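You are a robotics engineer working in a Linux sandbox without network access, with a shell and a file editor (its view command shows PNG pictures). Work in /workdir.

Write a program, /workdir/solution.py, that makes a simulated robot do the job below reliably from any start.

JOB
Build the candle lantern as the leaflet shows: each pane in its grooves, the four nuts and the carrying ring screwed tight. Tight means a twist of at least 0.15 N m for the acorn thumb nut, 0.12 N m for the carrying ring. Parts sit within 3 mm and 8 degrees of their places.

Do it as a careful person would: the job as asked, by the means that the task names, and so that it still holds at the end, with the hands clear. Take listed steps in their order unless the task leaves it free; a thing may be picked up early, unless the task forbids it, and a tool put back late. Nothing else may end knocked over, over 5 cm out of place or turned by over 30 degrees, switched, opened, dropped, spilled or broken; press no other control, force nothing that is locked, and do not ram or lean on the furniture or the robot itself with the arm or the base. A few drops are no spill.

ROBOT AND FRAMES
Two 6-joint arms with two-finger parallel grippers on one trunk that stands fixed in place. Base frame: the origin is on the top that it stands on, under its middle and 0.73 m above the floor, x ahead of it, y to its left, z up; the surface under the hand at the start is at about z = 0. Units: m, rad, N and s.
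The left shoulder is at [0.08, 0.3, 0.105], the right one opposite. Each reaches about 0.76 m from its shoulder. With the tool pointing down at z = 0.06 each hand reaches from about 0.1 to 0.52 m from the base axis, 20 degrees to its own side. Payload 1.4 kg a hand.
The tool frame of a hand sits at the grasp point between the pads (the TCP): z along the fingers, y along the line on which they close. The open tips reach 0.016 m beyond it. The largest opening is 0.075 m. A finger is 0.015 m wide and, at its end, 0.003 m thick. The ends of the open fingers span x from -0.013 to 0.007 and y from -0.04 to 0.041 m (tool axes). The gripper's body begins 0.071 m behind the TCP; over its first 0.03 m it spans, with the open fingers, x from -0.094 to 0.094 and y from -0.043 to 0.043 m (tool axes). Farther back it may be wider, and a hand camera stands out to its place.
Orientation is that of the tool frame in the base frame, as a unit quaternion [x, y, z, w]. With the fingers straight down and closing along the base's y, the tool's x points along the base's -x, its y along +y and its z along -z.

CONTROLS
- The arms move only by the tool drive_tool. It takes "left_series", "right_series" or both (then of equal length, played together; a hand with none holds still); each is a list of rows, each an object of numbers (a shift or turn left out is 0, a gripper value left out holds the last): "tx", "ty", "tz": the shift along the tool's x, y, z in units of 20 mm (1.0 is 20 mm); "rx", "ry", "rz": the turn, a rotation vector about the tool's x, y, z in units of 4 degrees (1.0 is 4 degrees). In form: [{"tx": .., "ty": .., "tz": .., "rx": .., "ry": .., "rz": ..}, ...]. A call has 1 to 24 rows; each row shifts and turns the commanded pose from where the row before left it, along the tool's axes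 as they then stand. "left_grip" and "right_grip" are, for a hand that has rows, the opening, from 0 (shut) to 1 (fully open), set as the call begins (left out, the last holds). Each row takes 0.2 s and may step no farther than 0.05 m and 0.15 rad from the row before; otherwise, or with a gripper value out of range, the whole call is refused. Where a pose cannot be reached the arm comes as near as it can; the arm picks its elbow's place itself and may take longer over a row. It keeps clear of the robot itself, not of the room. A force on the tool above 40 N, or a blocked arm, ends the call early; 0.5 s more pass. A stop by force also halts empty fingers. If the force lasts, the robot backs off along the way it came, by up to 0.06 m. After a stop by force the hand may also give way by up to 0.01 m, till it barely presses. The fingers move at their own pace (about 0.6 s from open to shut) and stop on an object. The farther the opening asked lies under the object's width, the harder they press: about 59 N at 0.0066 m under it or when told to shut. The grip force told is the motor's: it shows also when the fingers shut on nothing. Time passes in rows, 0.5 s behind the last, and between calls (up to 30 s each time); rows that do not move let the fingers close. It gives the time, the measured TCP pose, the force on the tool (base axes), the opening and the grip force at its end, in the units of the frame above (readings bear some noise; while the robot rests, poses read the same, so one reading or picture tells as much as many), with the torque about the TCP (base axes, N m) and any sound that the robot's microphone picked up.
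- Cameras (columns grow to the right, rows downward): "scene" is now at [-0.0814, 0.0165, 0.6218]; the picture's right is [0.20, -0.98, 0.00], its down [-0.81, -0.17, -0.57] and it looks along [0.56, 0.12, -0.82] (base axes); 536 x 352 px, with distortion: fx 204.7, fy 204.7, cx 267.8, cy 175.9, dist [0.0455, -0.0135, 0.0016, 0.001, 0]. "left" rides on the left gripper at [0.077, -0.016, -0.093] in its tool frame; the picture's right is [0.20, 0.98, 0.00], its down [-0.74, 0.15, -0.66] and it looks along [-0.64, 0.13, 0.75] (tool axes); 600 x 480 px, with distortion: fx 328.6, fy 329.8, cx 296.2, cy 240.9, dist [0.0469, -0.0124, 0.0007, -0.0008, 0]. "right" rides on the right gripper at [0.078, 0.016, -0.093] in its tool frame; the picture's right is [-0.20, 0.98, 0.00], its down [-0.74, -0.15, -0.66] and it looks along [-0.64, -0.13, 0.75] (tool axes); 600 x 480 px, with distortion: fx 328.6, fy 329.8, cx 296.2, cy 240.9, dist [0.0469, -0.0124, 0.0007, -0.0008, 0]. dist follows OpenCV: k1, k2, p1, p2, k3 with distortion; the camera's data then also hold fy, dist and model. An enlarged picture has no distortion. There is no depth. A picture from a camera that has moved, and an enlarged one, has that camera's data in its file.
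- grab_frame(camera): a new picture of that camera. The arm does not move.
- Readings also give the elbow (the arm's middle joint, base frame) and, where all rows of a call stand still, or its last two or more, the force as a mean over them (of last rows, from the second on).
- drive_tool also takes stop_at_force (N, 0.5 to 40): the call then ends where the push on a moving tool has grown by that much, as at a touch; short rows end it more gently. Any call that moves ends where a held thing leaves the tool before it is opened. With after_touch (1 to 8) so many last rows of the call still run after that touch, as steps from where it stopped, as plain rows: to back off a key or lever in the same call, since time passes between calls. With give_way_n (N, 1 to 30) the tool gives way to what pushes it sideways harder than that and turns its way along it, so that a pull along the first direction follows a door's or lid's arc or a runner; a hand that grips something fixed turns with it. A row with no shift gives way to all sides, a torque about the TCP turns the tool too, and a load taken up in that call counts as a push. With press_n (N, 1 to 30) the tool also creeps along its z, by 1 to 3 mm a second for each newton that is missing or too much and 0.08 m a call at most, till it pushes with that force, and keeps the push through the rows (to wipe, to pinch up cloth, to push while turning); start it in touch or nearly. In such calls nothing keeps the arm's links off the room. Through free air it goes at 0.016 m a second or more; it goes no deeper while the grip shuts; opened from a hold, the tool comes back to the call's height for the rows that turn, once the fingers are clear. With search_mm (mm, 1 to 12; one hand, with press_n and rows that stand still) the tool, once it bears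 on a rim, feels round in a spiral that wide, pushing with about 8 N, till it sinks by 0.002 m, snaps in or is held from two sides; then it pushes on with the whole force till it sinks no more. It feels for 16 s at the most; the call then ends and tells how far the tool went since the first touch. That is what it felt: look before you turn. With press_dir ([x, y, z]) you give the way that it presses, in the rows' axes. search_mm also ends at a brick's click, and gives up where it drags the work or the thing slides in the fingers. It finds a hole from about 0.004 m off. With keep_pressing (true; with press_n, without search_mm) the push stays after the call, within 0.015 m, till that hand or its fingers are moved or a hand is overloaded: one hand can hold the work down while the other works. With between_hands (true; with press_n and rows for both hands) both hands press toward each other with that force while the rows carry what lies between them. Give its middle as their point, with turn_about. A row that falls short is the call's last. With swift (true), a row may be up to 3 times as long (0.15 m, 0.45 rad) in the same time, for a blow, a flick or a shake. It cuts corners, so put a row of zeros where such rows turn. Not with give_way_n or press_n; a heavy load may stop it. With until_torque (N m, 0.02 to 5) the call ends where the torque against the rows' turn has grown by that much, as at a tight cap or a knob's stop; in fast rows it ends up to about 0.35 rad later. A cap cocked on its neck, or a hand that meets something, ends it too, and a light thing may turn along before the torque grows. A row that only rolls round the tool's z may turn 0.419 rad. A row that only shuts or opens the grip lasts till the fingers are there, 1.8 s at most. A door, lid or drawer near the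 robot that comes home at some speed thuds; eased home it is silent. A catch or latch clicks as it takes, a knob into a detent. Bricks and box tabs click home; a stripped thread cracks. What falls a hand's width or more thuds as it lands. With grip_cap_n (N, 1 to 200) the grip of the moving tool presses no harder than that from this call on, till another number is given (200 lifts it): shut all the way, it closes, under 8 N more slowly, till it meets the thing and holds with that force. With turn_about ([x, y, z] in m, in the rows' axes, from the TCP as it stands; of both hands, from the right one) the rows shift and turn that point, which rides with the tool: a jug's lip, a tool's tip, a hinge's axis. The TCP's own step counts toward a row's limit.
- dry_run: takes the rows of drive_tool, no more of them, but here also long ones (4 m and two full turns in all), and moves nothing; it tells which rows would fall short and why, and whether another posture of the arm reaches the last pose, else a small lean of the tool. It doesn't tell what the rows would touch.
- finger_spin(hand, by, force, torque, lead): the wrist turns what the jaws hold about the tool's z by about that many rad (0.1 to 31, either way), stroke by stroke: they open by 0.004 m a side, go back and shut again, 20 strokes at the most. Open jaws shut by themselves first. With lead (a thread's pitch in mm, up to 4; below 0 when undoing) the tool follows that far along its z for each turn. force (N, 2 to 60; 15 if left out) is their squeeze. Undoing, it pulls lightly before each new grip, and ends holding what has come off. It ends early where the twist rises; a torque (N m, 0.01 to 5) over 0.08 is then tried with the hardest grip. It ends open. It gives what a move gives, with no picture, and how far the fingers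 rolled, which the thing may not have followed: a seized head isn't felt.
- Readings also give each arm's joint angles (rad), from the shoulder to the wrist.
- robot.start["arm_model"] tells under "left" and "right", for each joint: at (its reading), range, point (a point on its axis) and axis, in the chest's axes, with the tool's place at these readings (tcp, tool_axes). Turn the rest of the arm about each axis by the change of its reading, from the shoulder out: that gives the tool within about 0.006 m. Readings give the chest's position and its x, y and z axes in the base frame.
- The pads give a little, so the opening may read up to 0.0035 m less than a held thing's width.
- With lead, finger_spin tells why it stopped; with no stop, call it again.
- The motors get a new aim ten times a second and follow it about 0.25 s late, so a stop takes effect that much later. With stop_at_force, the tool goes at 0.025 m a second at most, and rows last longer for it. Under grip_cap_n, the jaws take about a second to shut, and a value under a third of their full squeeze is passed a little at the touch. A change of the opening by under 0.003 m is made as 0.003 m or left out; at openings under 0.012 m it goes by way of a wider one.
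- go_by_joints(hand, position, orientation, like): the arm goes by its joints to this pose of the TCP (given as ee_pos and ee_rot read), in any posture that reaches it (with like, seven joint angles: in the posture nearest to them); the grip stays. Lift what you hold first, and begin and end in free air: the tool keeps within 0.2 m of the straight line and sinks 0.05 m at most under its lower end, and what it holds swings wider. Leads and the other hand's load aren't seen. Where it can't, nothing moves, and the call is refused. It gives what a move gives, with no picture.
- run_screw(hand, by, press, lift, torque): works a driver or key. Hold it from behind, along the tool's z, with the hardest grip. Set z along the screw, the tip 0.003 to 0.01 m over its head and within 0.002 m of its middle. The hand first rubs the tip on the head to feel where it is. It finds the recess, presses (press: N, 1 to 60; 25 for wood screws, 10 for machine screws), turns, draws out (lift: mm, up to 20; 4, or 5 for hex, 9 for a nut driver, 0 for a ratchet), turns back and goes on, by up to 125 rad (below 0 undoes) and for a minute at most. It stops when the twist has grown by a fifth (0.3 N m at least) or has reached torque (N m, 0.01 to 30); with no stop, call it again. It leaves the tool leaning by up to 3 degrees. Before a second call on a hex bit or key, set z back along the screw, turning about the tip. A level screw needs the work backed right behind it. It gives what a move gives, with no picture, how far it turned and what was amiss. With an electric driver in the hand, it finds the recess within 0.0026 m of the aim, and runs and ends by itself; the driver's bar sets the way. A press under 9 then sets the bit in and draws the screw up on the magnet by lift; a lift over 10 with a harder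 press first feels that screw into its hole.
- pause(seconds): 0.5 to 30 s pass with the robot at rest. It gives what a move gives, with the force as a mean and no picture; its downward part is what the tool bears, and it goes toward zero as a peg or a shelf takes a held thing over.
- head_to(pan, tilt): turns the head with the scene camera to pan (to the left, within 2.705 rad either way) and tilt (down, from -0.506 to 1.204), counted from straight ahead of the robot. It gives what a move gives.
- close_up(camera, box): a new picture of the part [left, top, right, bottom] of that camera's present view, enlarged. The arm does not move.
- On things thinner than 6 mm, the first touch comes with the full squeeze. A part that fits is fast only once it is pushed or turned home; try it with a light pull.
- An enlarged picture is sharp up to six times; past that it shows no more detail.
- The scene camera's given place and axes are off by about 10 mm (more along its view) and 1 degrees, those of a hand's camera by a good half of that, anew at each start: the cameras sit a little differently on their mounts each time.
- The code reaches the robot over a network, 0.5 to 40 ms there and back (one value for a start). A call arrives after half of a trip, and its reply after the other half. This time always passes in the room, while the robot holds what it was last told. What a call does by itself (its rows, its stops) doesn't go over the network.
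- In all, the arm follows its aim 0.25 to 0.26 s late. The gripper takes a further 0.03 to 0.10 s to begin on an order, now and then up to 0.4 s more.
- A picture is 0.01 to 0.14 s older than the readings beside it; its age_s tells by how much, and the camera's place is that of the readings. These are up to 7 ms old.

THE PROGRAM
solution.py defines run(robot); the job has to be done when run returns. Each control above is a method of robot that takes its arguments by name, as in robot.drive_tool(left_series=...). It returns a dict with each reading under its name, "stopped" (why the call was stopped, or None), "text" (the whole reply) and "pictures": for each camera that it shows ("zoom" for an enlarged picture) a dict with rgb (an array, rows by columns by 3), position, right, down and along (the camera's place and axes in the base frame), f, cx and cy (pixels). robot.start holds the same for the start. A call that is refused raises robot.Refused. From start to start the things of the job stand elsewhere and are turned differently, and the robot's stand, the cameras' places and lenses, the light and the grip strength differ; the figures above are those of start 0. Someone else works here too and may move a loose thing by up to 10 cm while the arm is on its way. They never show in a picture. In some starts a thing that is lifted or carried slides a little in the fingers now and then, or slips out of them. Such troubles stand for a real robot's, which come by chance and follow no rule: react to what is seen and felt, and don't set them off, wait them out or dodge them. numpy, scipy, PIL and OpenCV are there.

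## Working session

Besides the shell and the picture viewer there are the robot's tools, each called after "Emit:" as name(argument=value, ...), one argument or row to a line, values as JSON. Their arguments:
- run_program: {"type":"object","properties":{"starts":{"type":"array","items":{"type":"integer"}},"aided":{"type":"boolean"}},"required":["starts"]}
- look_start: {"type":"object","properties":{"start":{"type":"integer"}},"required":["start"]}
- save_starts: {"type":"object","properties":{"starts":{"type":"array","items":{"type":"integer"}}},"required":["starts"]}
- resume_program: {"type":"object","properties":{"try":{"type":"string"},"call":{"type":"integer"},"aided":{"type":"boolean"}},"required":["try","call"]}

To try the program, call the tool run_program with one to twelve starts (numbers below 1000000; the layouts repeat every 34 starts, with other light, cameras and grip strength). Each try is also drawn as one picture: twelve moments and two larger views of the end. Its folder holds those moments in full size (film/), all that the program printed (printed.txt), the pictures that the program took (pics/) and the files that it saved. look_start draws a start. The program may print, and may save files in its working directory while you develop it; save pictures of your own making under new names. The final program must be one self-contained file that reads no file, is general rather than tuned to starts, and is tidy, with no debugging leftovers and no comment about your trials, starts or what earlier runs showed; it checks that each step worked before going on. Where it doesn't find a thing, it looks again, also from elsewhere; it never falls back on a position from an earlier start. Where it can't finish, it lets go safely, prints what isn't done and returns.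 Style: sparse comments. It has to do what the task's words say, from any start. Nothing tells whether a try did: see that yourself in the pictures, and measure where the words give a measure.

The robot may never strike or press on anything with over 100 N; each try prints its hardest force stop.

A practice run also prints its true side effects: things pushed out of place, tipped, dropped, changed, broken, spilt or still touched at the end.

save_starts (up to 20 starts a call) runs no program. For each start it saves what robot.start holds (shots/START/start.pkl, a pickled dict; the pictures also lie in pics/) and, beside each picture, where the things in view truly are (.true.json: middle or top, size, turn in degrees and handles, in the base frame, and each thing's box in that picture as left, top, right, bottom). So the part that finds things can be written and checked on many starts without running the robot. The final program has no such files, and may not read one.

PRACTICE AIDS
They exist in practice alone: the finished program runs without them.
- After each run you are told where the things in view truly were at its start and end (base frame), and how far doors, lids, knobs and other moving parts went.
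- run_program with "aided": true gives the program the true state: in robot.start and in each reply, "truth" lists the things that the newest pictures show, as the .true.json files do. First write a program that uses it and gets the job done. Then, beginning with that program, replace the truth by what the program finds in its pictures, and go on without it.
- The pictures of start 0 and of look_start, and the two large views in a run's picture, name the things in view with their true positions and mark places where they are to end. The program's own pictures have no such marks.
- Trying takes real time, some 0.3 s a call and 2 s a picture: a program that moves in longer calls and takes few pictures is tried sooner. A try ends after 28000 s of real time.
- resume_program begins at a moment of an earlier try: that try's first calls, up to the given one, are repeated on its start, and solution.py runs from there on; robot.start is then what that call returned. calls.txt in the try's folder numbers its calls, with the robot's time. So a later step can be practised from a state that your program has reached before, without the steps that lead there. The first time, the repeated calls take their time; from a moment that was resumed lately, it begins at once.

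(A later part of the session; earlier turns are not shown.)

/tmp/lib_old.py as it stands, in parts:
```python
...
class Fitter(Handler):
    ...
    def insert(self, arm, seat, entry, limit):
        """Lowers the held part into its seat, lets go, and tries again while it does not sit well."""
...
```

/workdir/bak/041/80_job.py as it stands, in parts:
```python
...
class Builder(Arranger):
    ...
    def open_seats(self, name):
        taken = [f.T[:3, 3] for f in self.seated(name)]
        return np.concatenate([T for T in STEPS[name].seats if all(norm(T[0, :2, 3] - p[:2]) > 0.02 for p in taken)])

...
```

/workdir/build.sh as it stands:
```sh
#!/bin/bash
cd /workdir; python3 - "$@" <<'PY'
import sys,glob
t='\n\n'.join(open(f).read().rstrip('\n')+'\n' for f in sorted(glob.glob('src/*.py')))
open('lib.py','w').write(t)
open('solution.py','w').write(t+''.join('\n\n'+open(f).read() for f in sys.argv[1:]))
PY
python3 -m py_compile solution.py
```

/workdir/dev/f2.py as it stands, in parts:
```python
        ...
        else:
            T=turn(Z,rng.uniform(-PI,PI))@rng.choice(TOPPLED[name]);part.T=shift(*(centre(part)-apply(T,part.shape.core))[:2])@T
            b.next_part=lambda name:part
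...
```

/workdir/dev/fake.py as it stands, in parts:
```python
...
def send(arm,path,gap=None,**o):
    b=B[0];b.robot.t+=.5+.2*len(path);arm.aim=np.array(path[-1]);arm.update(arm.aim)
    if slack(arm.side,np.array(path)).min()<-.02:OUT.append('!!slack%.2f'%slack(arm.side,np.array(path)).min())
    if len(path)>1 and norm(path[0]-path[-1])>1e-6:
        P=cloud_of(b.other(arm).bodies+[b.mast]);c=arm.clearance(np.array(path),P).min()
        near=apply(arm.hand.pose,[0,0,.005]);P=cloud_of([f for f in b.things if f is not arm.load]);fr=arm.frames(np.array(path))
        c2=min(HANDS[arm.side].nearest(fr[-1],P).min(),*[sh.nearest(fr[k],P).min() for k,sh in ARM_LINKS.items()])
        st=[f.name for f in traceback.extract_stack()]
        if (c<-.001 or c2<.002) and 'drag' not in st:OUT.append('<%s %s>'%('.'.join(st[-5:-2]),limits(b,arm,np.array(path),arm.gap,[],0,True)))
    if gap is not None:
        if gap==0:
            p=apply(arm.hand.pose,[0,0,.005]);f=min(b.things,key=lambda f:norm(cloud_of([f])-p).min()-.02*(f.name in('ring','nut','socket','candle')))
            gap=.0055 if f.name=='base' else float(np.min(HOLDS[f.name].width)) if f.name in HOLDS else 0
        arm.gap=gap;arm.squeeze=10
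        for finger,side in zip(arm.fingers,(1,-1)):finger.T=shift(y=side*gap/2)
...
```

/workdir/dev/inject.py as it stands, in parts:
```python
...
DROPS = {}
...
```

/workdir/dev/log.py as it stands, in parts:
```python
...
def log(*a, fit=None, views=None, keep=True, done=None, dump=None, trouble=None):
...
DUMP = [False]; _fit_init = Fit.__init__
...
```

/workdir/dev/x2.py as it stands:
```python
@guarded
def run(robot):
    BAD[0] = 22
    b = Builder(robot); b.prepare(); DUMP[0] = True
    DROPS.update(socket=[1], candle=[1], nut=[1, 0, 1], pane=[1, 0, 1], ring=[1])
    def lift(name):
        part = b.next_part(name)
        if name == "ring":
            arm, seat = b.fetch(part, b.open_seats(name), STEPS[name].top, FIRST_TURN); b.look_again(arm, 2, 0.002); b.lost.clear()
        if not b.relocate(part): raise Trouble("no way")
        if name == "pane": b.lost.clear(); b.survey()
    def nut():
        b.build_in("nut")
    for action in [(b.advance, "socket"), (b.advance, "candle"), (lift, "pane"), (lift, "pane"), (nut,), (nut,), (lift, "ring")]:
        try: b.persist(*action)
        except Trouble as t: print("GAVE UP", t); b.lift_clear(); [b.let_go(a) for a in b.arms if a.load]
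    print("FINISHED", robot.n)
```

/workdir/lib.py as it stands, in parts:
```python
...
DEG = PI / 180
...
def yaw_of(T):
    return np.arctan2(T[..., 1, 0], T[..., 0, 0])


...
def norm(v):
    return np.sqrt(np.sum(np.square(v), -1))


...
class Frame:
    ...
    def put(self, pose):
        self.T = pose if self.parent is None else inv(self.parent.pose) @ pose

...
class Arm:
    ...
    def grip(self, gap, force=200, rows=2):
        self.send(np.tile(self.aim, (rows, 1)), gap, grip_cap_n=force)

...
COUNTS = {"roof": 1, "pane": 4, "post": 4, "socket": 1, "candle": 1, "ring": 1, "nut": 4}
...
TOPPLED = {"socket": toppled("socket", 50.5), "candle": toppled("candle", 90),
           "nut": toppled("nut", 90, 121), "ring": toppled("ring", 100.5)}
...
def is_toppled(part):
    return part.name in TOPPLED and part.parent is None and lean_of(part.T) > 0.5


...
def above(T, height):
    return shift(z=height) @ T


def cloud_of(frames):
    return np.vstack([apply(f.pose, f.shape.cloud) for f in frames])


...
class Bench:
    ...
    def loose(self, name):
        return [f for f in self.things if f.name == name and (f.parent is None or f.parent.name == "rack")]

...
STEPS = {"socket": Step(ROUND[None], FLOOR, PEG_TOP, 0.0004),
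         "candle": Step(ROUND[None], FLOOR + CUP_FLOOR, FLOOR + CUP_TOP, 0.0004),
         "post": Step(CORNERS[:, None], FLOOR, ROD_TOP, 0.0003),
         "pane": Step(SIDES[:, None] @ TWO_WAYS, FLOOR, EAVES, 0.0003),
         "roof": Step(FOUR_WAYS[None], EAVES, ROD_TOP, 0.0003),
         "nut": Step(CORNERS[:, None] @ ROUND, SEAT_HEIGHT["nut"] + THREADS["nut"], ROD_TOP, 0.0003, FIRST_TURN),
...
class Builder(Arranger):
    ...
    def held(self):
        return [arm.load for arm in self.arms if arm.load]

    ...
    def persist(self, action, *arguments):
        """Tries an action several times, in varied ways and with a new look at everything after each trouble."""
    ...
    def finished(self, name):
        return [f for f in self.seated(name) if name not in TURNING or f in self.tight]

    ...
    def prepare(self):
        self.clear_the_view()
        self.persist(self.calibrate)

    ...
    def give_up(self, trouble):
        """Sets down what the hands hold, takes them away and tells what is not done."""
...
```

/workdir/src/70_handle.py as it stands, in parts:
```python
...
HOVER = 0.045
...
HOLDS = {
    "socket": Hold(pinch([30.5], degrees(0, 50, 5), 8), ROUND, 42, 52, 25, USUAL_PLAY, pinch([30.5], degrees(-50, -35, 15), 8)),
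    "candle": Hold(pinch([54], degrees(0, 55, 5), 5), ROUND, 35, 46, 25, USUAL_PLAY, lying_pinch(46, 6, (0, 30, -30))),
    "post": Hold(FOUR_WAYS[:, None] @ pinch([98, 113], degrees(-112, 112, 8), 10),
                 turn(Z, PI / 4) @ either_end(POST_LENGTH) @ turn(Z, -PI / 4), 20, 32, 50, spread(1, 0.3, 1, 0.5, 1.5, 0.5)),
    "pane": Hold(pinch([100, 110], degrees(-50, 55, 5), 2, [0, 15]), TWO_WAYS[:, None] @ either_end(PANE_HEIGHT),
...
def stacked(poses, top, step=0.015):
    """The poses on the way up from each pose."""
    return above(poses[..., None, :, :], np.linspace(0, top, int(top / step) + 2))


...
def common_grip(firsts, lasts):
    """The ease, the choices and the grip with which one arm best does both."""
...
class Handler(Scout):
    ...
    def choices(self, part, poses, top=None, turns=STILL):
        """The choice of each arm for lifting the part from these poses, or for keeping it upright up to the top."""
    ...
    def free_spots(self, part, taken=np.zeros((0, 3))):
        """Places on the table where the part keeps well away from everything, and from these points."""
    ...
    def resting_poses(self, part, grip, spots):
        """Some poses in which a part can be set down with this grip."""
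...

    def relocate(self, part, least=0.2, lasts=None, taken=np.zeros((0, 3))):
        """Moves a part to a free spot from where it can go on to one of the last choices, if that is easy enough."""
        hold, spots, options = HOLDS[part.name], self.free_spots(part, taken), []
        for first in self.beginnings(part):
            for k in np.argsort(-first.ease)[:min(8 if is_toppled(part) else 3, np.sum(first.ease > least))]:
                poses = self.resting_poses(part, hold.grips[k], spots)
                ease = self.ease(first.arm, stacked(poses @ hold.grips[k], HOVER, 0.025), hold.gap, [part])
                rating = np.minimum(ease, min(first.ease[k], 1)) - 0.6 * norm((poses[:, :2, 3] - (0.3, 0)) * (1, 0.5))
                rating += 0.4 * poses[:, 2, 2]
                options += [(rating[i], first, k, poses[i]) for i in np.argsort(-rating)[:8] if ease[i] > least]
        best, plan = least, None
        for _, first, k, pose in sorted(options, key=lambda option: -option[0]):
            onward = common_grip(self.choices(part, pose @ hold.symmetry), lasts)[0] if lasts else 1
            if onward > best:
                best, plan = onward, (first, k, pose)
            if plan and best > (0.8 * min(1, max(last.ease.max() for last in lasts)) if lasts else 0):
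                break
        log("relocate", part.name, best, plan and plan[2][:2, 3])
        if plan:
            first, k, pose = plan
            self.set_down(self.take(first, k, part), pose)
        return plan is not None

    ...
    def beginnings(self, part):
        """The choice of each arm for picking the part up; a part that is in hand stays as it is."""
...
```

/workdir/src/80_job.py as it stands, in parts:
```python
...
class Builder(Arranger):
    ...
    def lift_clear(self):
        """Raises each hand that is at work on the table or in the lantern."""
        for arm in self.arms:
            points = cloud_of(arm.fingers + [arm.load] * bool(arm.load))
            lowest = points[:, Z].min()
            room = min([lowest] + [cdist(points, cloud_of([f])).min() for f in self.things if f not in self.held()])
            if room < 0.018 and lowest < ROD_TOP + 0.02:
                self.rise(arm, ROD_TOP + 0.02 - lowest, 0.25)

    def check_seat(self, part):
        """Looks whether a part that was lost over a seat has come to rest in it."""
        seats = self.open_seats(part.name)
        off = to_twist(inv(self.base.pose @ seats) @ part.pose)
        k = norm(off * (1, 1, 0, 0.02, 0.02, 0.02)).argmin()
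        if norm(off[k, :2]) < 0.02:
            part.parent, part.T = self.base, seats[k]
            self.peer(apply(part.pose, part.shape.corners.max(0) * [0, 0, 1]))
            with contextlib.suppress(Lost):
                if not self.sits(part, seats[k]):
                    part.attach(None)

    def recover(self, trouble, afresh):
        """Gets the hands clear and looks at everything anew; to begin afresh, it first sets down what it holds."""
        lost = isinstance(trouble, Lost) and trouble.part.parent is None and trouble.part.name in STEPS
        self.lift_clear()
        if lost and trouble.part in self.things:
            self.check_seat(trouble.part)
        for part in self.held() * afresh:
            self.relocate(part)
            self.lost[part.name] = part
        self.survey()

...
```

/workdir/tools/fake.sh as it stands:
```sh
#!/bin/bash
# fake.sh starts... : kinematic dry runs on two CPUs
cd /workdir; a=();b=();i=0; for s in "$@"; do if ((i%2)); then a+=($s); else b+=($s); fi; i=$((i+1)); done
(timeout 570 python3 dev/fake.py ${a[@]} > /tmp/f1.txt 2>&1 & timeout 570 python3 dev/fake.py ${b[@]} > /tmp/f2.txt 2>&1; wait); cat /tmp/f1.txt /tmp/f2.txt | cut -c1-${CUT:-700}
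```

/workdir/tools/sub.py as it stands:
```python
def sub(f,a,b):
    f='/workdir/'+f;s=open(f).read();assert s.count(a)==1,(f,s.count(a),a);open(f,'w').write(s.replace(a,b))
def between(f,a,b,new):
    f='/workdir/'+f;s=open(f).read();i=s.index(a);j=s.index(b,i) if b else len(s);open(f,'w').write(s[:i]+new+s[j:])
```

```bash
cd /workdir && cat > /tmp/e8.py <<'EOF'
import sys, os; sys.path.insert(0, "/workdir/tools")
from sub import *
f = "src/70_handle.py"
between(f, "    def relocate(", '        log("relocate"', '''    def relocate(self, part, least=0.2, lasts=None, taken=np.zeros((0, 3))):
        """Moves a part to a free spot from where it can go on to one of the last choices, if that is easy enough."""
        hold, spots, options = HOLDS[part.name], self.free_spots(part, taken), []
        grips, places, enough = (8, 60, 0.4) if is_toppled(part) else (3, 8, 0.8)
        for first in self.beginnings(part):
            for k in np.argsort(-first.ease)[:min(grips, np.sum(first.ease > least))]:
                poses = self.resting_poses(part, hold.grips[k], spots)
                ease = self.ease(first.arm, stacked(poses @ hold.grips[k], HOVER, 0.025), hold.gap, [part])
                rating = np.minimum(ease, min(first.ease[k], 1)) - 0.6 * norm((poses[:, :2, 3] - (0.3, 0)) * (1, 0.5))
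                rating += 0.4 * poses[:, 2, 2]
                options += [(rating[i], first, k, poses[i]) for i in np.argsort(-rating)[:places] if ease[i] > least]
        best, plan = least, None
        for _, first, k, pose in sorted(options, key=lambda option: -option[0])[:150]:
            onward = common_grip(self.choices(part, pose @ hold.symmetry), lasts)[0] if lasts else 1
            if onward > best:
                best, plan = onward, (first, k, pose)
            if plan and best > (enough * min(1, max(last.ease.max() for last in lasts)) if lasts else 0):
                break
''')
sub("dev/f2.py", "rng.choice(TOPPLED[name])", "TOPPLED[name][0]")
EOF
python3 /tmp/e8.py; ./build.sh dev/log.py dev/inject.py dev/x2.py
(Y=1 timeout 550 python3 dev/f2.py nut 8 10 9 > /tmp/f1.txt 2>&1 & Y=1 timeout 550 python3 dev/f2.py nut 8 2 14 > /tmp/f2.txt 2>&1; wait); cat /tmp/f1.txt /tmp/f2.txt | cut -c1-160 | sed 's/(mv.*//'
```

```text
  axis 28 lean 90 base [ 0.27 -0.  ] [np.float64(0.0), np.float64(0.0)]
    left 15 | e-1.23 c0.94 t55 h-61 L3-leaflet-2 h-leaflet-5 f-leaflet-9 h-table-16 | e-1.77 c1.35 t58 h-61 L3-leaflet+7 h-leaflet-4 f-leaflet-8 h-table-23 | e-
    right 3 | e-1.70 c0.58 t25 h63 L3-leaflet-22 h-leaflet-11 f-leaflet-7 | e-2.84 c1.33 t25 h28 L3-leaflet-37 h-leaflet-11 f-leaflet-7
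   10 [ 0.56 -0.14] nuL0.0 
  axis -22 lean 90 base [ 0.27 -0.  ] [np.float64(0.0), np.float64(0.0)]
    left 0
    right 2 | e-2.90 c1.36 t25 h13 L3-leaflet-37 h-leaflet-11 f-leaflet-7 | e-3.32 c0.76 t25 h-21 L3-leaflet-42 h-leaflet-11 f-leaflet-8
   10 [ 0.56 -0.14] nuL0.0 
10 nut [1, 1, 0, 1, 1, 1, 0, 1]
9 nut [1, 1, 1, 1, 1, 1, 1, 1]
14 nut [1, 1, 1, 1, 1, 1, 1, 1]
  axis -8 lean 90 base [0.3  0.04] [np.float64(0.28), np.float64(0.0)]
    left 71 | e0.28 c0.27 t24 h82 h-roof+5 f-roof+4 | e0.03 c0.82 t13 h82 h-roof+0 f-roof+1 | e-0.73 c1.50 t20 h-97 L3-base-3 h-base+2 f-base+2 h-post-8 f-post-
    right 15 | e-0.42 c1.48 t24 h-7 h-roof-6 f-nut+6 h-pane+4 | e-0.63 c1.50 t25 h27 h-base-2 f-base+4 h-post-7 f-post-2 h-roof-9 f-roof-7 h-pane-7 f-pane-7 | e
   2 [0.19 0.06] nuL0.0 
2 nut [1, 1, 1, 1, 1, 0, 1, 1]
```

```bash
cd /workdir && cat > /tmp/e9.py <<'EOF'
import sys, os; sys.path.insert(0, "/workdir/tools")
from sub import *
f = "src/80_job.py"
sub(f, '''        for arm in self.arms:
            points = cloud_of(arm.fingers + [arm.load] * bool(arm.load))
''', '''        for arm in self.arms:
            if arm.squeeze > 2 and not arm.load:
                arm.grip(arm.gap + 0.01)
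            points = cloud_of(arm.fingers + [arm.load] * bool(arm.load))
''')
sub(f, '''        lost = isinstance(trouble, Lost) and trouble.part.parent is None and trouble.part.name in STEPS
        self.lift_clear()
        if lost and trouble.part in self.things:
            self.check_seat(trouble.part)
''', '''        self.lift_clear()
        if isinstance(trouble, Lost) and trouble.part in self.loose(trouble.part.name) and trouble.part is not self.base:
            self.check_seat(trouble.part)
''')
sub(f, '''        seats = self.open_seats(part.name)
        off =''', '''        part.put(above(part.pose, -cloud_of([part])[:, Z].min()))
        seats = self.open_seats(part.name)
        off =''')
sub(f, '"""Looks whether a part that was lost over a seat has come to rest in it."""', '"""Takes it that a lost part has dropped, and looks whether it sits in a seat if it was over one."""')
sub("dev/fake.py", "arm.gap=gap;arm.squeeze=10", "arm.squeeze=10*(gap<=arm.gap);arm.gap=gap")
EOF
python3 /tmp/e9.py; ./build.sh dev/log.py dev/inject.py dev/x2.py
( (timeout 280 python3 dev/f2.py ring 3 10 9 2 14 3; A=1 timeout 250 python3 dev/f2.py socket 3 2 3 9 14) > /tmp/f1.txt 2>&1 & Y=1 A=1 timeout 550 python3 dev/f2.py pane 4 2 14 9 10 > /tmp/f2.txt 2>&1; wait); cat /tmp/f1.txt /tmp/f2.txt | cut -c1-200 | sed 's/\(.*\)!no.*/\1/'
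```

```text
14 ring [1, 1, 1]
   3 [ 0.41 -0.22] riL0.0 (mv ring 0.2) (mv ring 0.2) !no arm can b riL0.0 (mv ring 0.2) (mv ring 0.2) 
3 ring [0, 1, 1]
   10 [ 0.4  -0.13] riL0.0 (mv ring 0.2) (mv ring 0.2) !no arm can b riL0.0 (mv ring 0.2) (mv ring 0.2) 
10 ring [1, 0, 1]
   2 [ 0.44 -0.07] riL0.0 (mv ring 0.2) (mv ring 0.2) !no arm can b riL0.0 (mv ring 0.2) (mv ring 0.2) 
2 ring [0, 1, 1]
9 ring [1, 1, 1]
   14  soL0.0 (mv socket 0.6) soR0.8
   14  soL0.2 (mv socket 0.6) soR0.8
   14  soL0.0 (mv socket 0.6) soR0.8
14 socket [1, 1, 1]
   3  soL0.0 (mv socket 0.5) soR0.8
   3  soR0.5
   3  soL0.5
3 socket [1, 1, 1]
   2  soL0.0 (mv socket 0.6) soL0.7
   2  soL0.0 (mv socket 0.6) soL0.7
   2 [0.47 0.2 ] soL0.0 (mv socket 0.2) (mv socket 0.2) !no arm can b soL0.0 (mv socket 0.2) (mv socket 0.2) 
2 socket [1, 1, 0]
   9  soL0.0 (mv socket 0.6) soR0.7
   9  soL0.4
   9  soL0.4
9 socket [1, 1, 1]
   14  k1 paR0.6
  axis -168 lean 22 base [0.2  0.05] [np.float64(0.0), np.float64(0.16)]
    left 0
    right 48 | e0.19 c0.57 t62 h-65 f-pane+2 | e-0.02 c0.72 t22 h-1 f-pane-1 | e-0.15 c0.72 t22 h12 f-pane-2
   14 [ 0.24 -0.38] k4 paL0.0>0.0 !no arm can b paL0.0>0.0 
  axis 13 lean 21 base [0.2  0.05] [np.float64(0.0), np.float64(0.0)]
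    left 0
    right 0
   14 [ 0.32 -0.36] k3 paL0.0>0.0 !no arm can b paL0.0>0.0 
   14  k2 paR1.1
14 pane [1, 0, 0, 1]
   10  k4 paR0.9
   10  k4 paR0.0>0.3
   10  k2 paR1.1
   10  k1 paR0.9
10 pane [1, 1, 1, 1]
   2  k4 paL0.7
   2  k2 paR0.5
   2  k1 paR0.7
   2  k2 paR0.7
2 pane [1, 1, 1, 1]
   9  k2 paR1.0
  axis 7 lean 21 base [ 0.3  -0.09] [np.float64(0.0), np.float64(0.0)]
    left 0
    right 0
   9 [ 0.39 -0.39] k4 paL0.0>0.0 !no arm can b paL0.0>0.0 
  axis 8 lean 26 base [ 0.3  -0.09] [np.float64(0.0), np.float64(0.0)]
    left 0
    right 0
   9 [ 0.35 -0.4 ] k4 paL0.0>0.0 !no arm can b paL0.0>0.0 
   9  k2 paR1.0
9 pane [1, 0, 0, 1]
```

```bash
cd /workdir && ls -d runs/040* | tr '\n' ' '; cat > dev/x3.py <<'EOF'
@guarded
def run(robot):
    BAD[0] = 25
    b = Builder(robot); b.prepare()
    log("calibrated", b.misses, b.base.T[:2, 3], yaw_of(b.base.T) / DEG)
    DUMP[0] = True
    rng = np.random.default_rng(int(abs(b.base.T[0, 3]) * 1e7))
    for name in ("socket", "candle", "post", "pane", "nut", "ring"):
        if rng.random() < (0.2 if name in ("socket", "ring") else 0.35): DROPS[name] = [0] * int(rng.integers(COUNTS[name])) + [1]
    b.persist(b.place_base)
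    for name in STEPS:
        if name == "post": b.persist(b.make_room, b.base.T[None])
        try:
            while len(b.finished(name)) < COUNTS[name]: b.persist(b.advance, name)
        except Trouble as t:
            b.give_up(t)
            if name in ("post", "roof") or b.held(): return
    for arm in b.arms: b.persist(b.park, arm)
    print("FINISHED", robot.n)
EOF
./build.sh dev/log.py dev/inject.py dev/x3.py; mkdir -p bak/043; cp src/*.py bak/043/; W=1 CUT=420 tools/fake.sh 2 9; df -h /workdir | tail -1
```

```text
runs/040_start0 runs/040_start10 runs/040_start13 runs/040_start16 runs/040_start18 runs/040_start2 runs/040_start3 runs/040_start4 runs/040_start5 runs/040_start7 runs/040_start9 9 site0.76 soR0.5 caR1.1 (mv ring 0.8) poL0.0>0.7 poL0.0>0.7 poR0.3>0.9 poL0.0>0.8 paR1.1 paR0.9 paR0.8 paR0.4 roL1.1 nuR1.1 s140 nuR1.1 s130 nuR1.1 s140 nuL0.9 s140 riR0.9 s115 sim 1165s cpu 35s
2 site0.85 soL0.7 caL1.1 poL0.0>0.9 poL0.0>0.8 poL0.3>0.6 poL0.0>0.5 paR0.3 paR0.3 paL0.0>0.6 paL0.0>0.6 roL1.1 nuL1.1 s144 nuR1.1 s144 nuR0.9 s125 nuL1.0 s135 riR1.1 s110 sim 1260s cpu 33s
/dev/vda        252G   11G   71G  14% /
```

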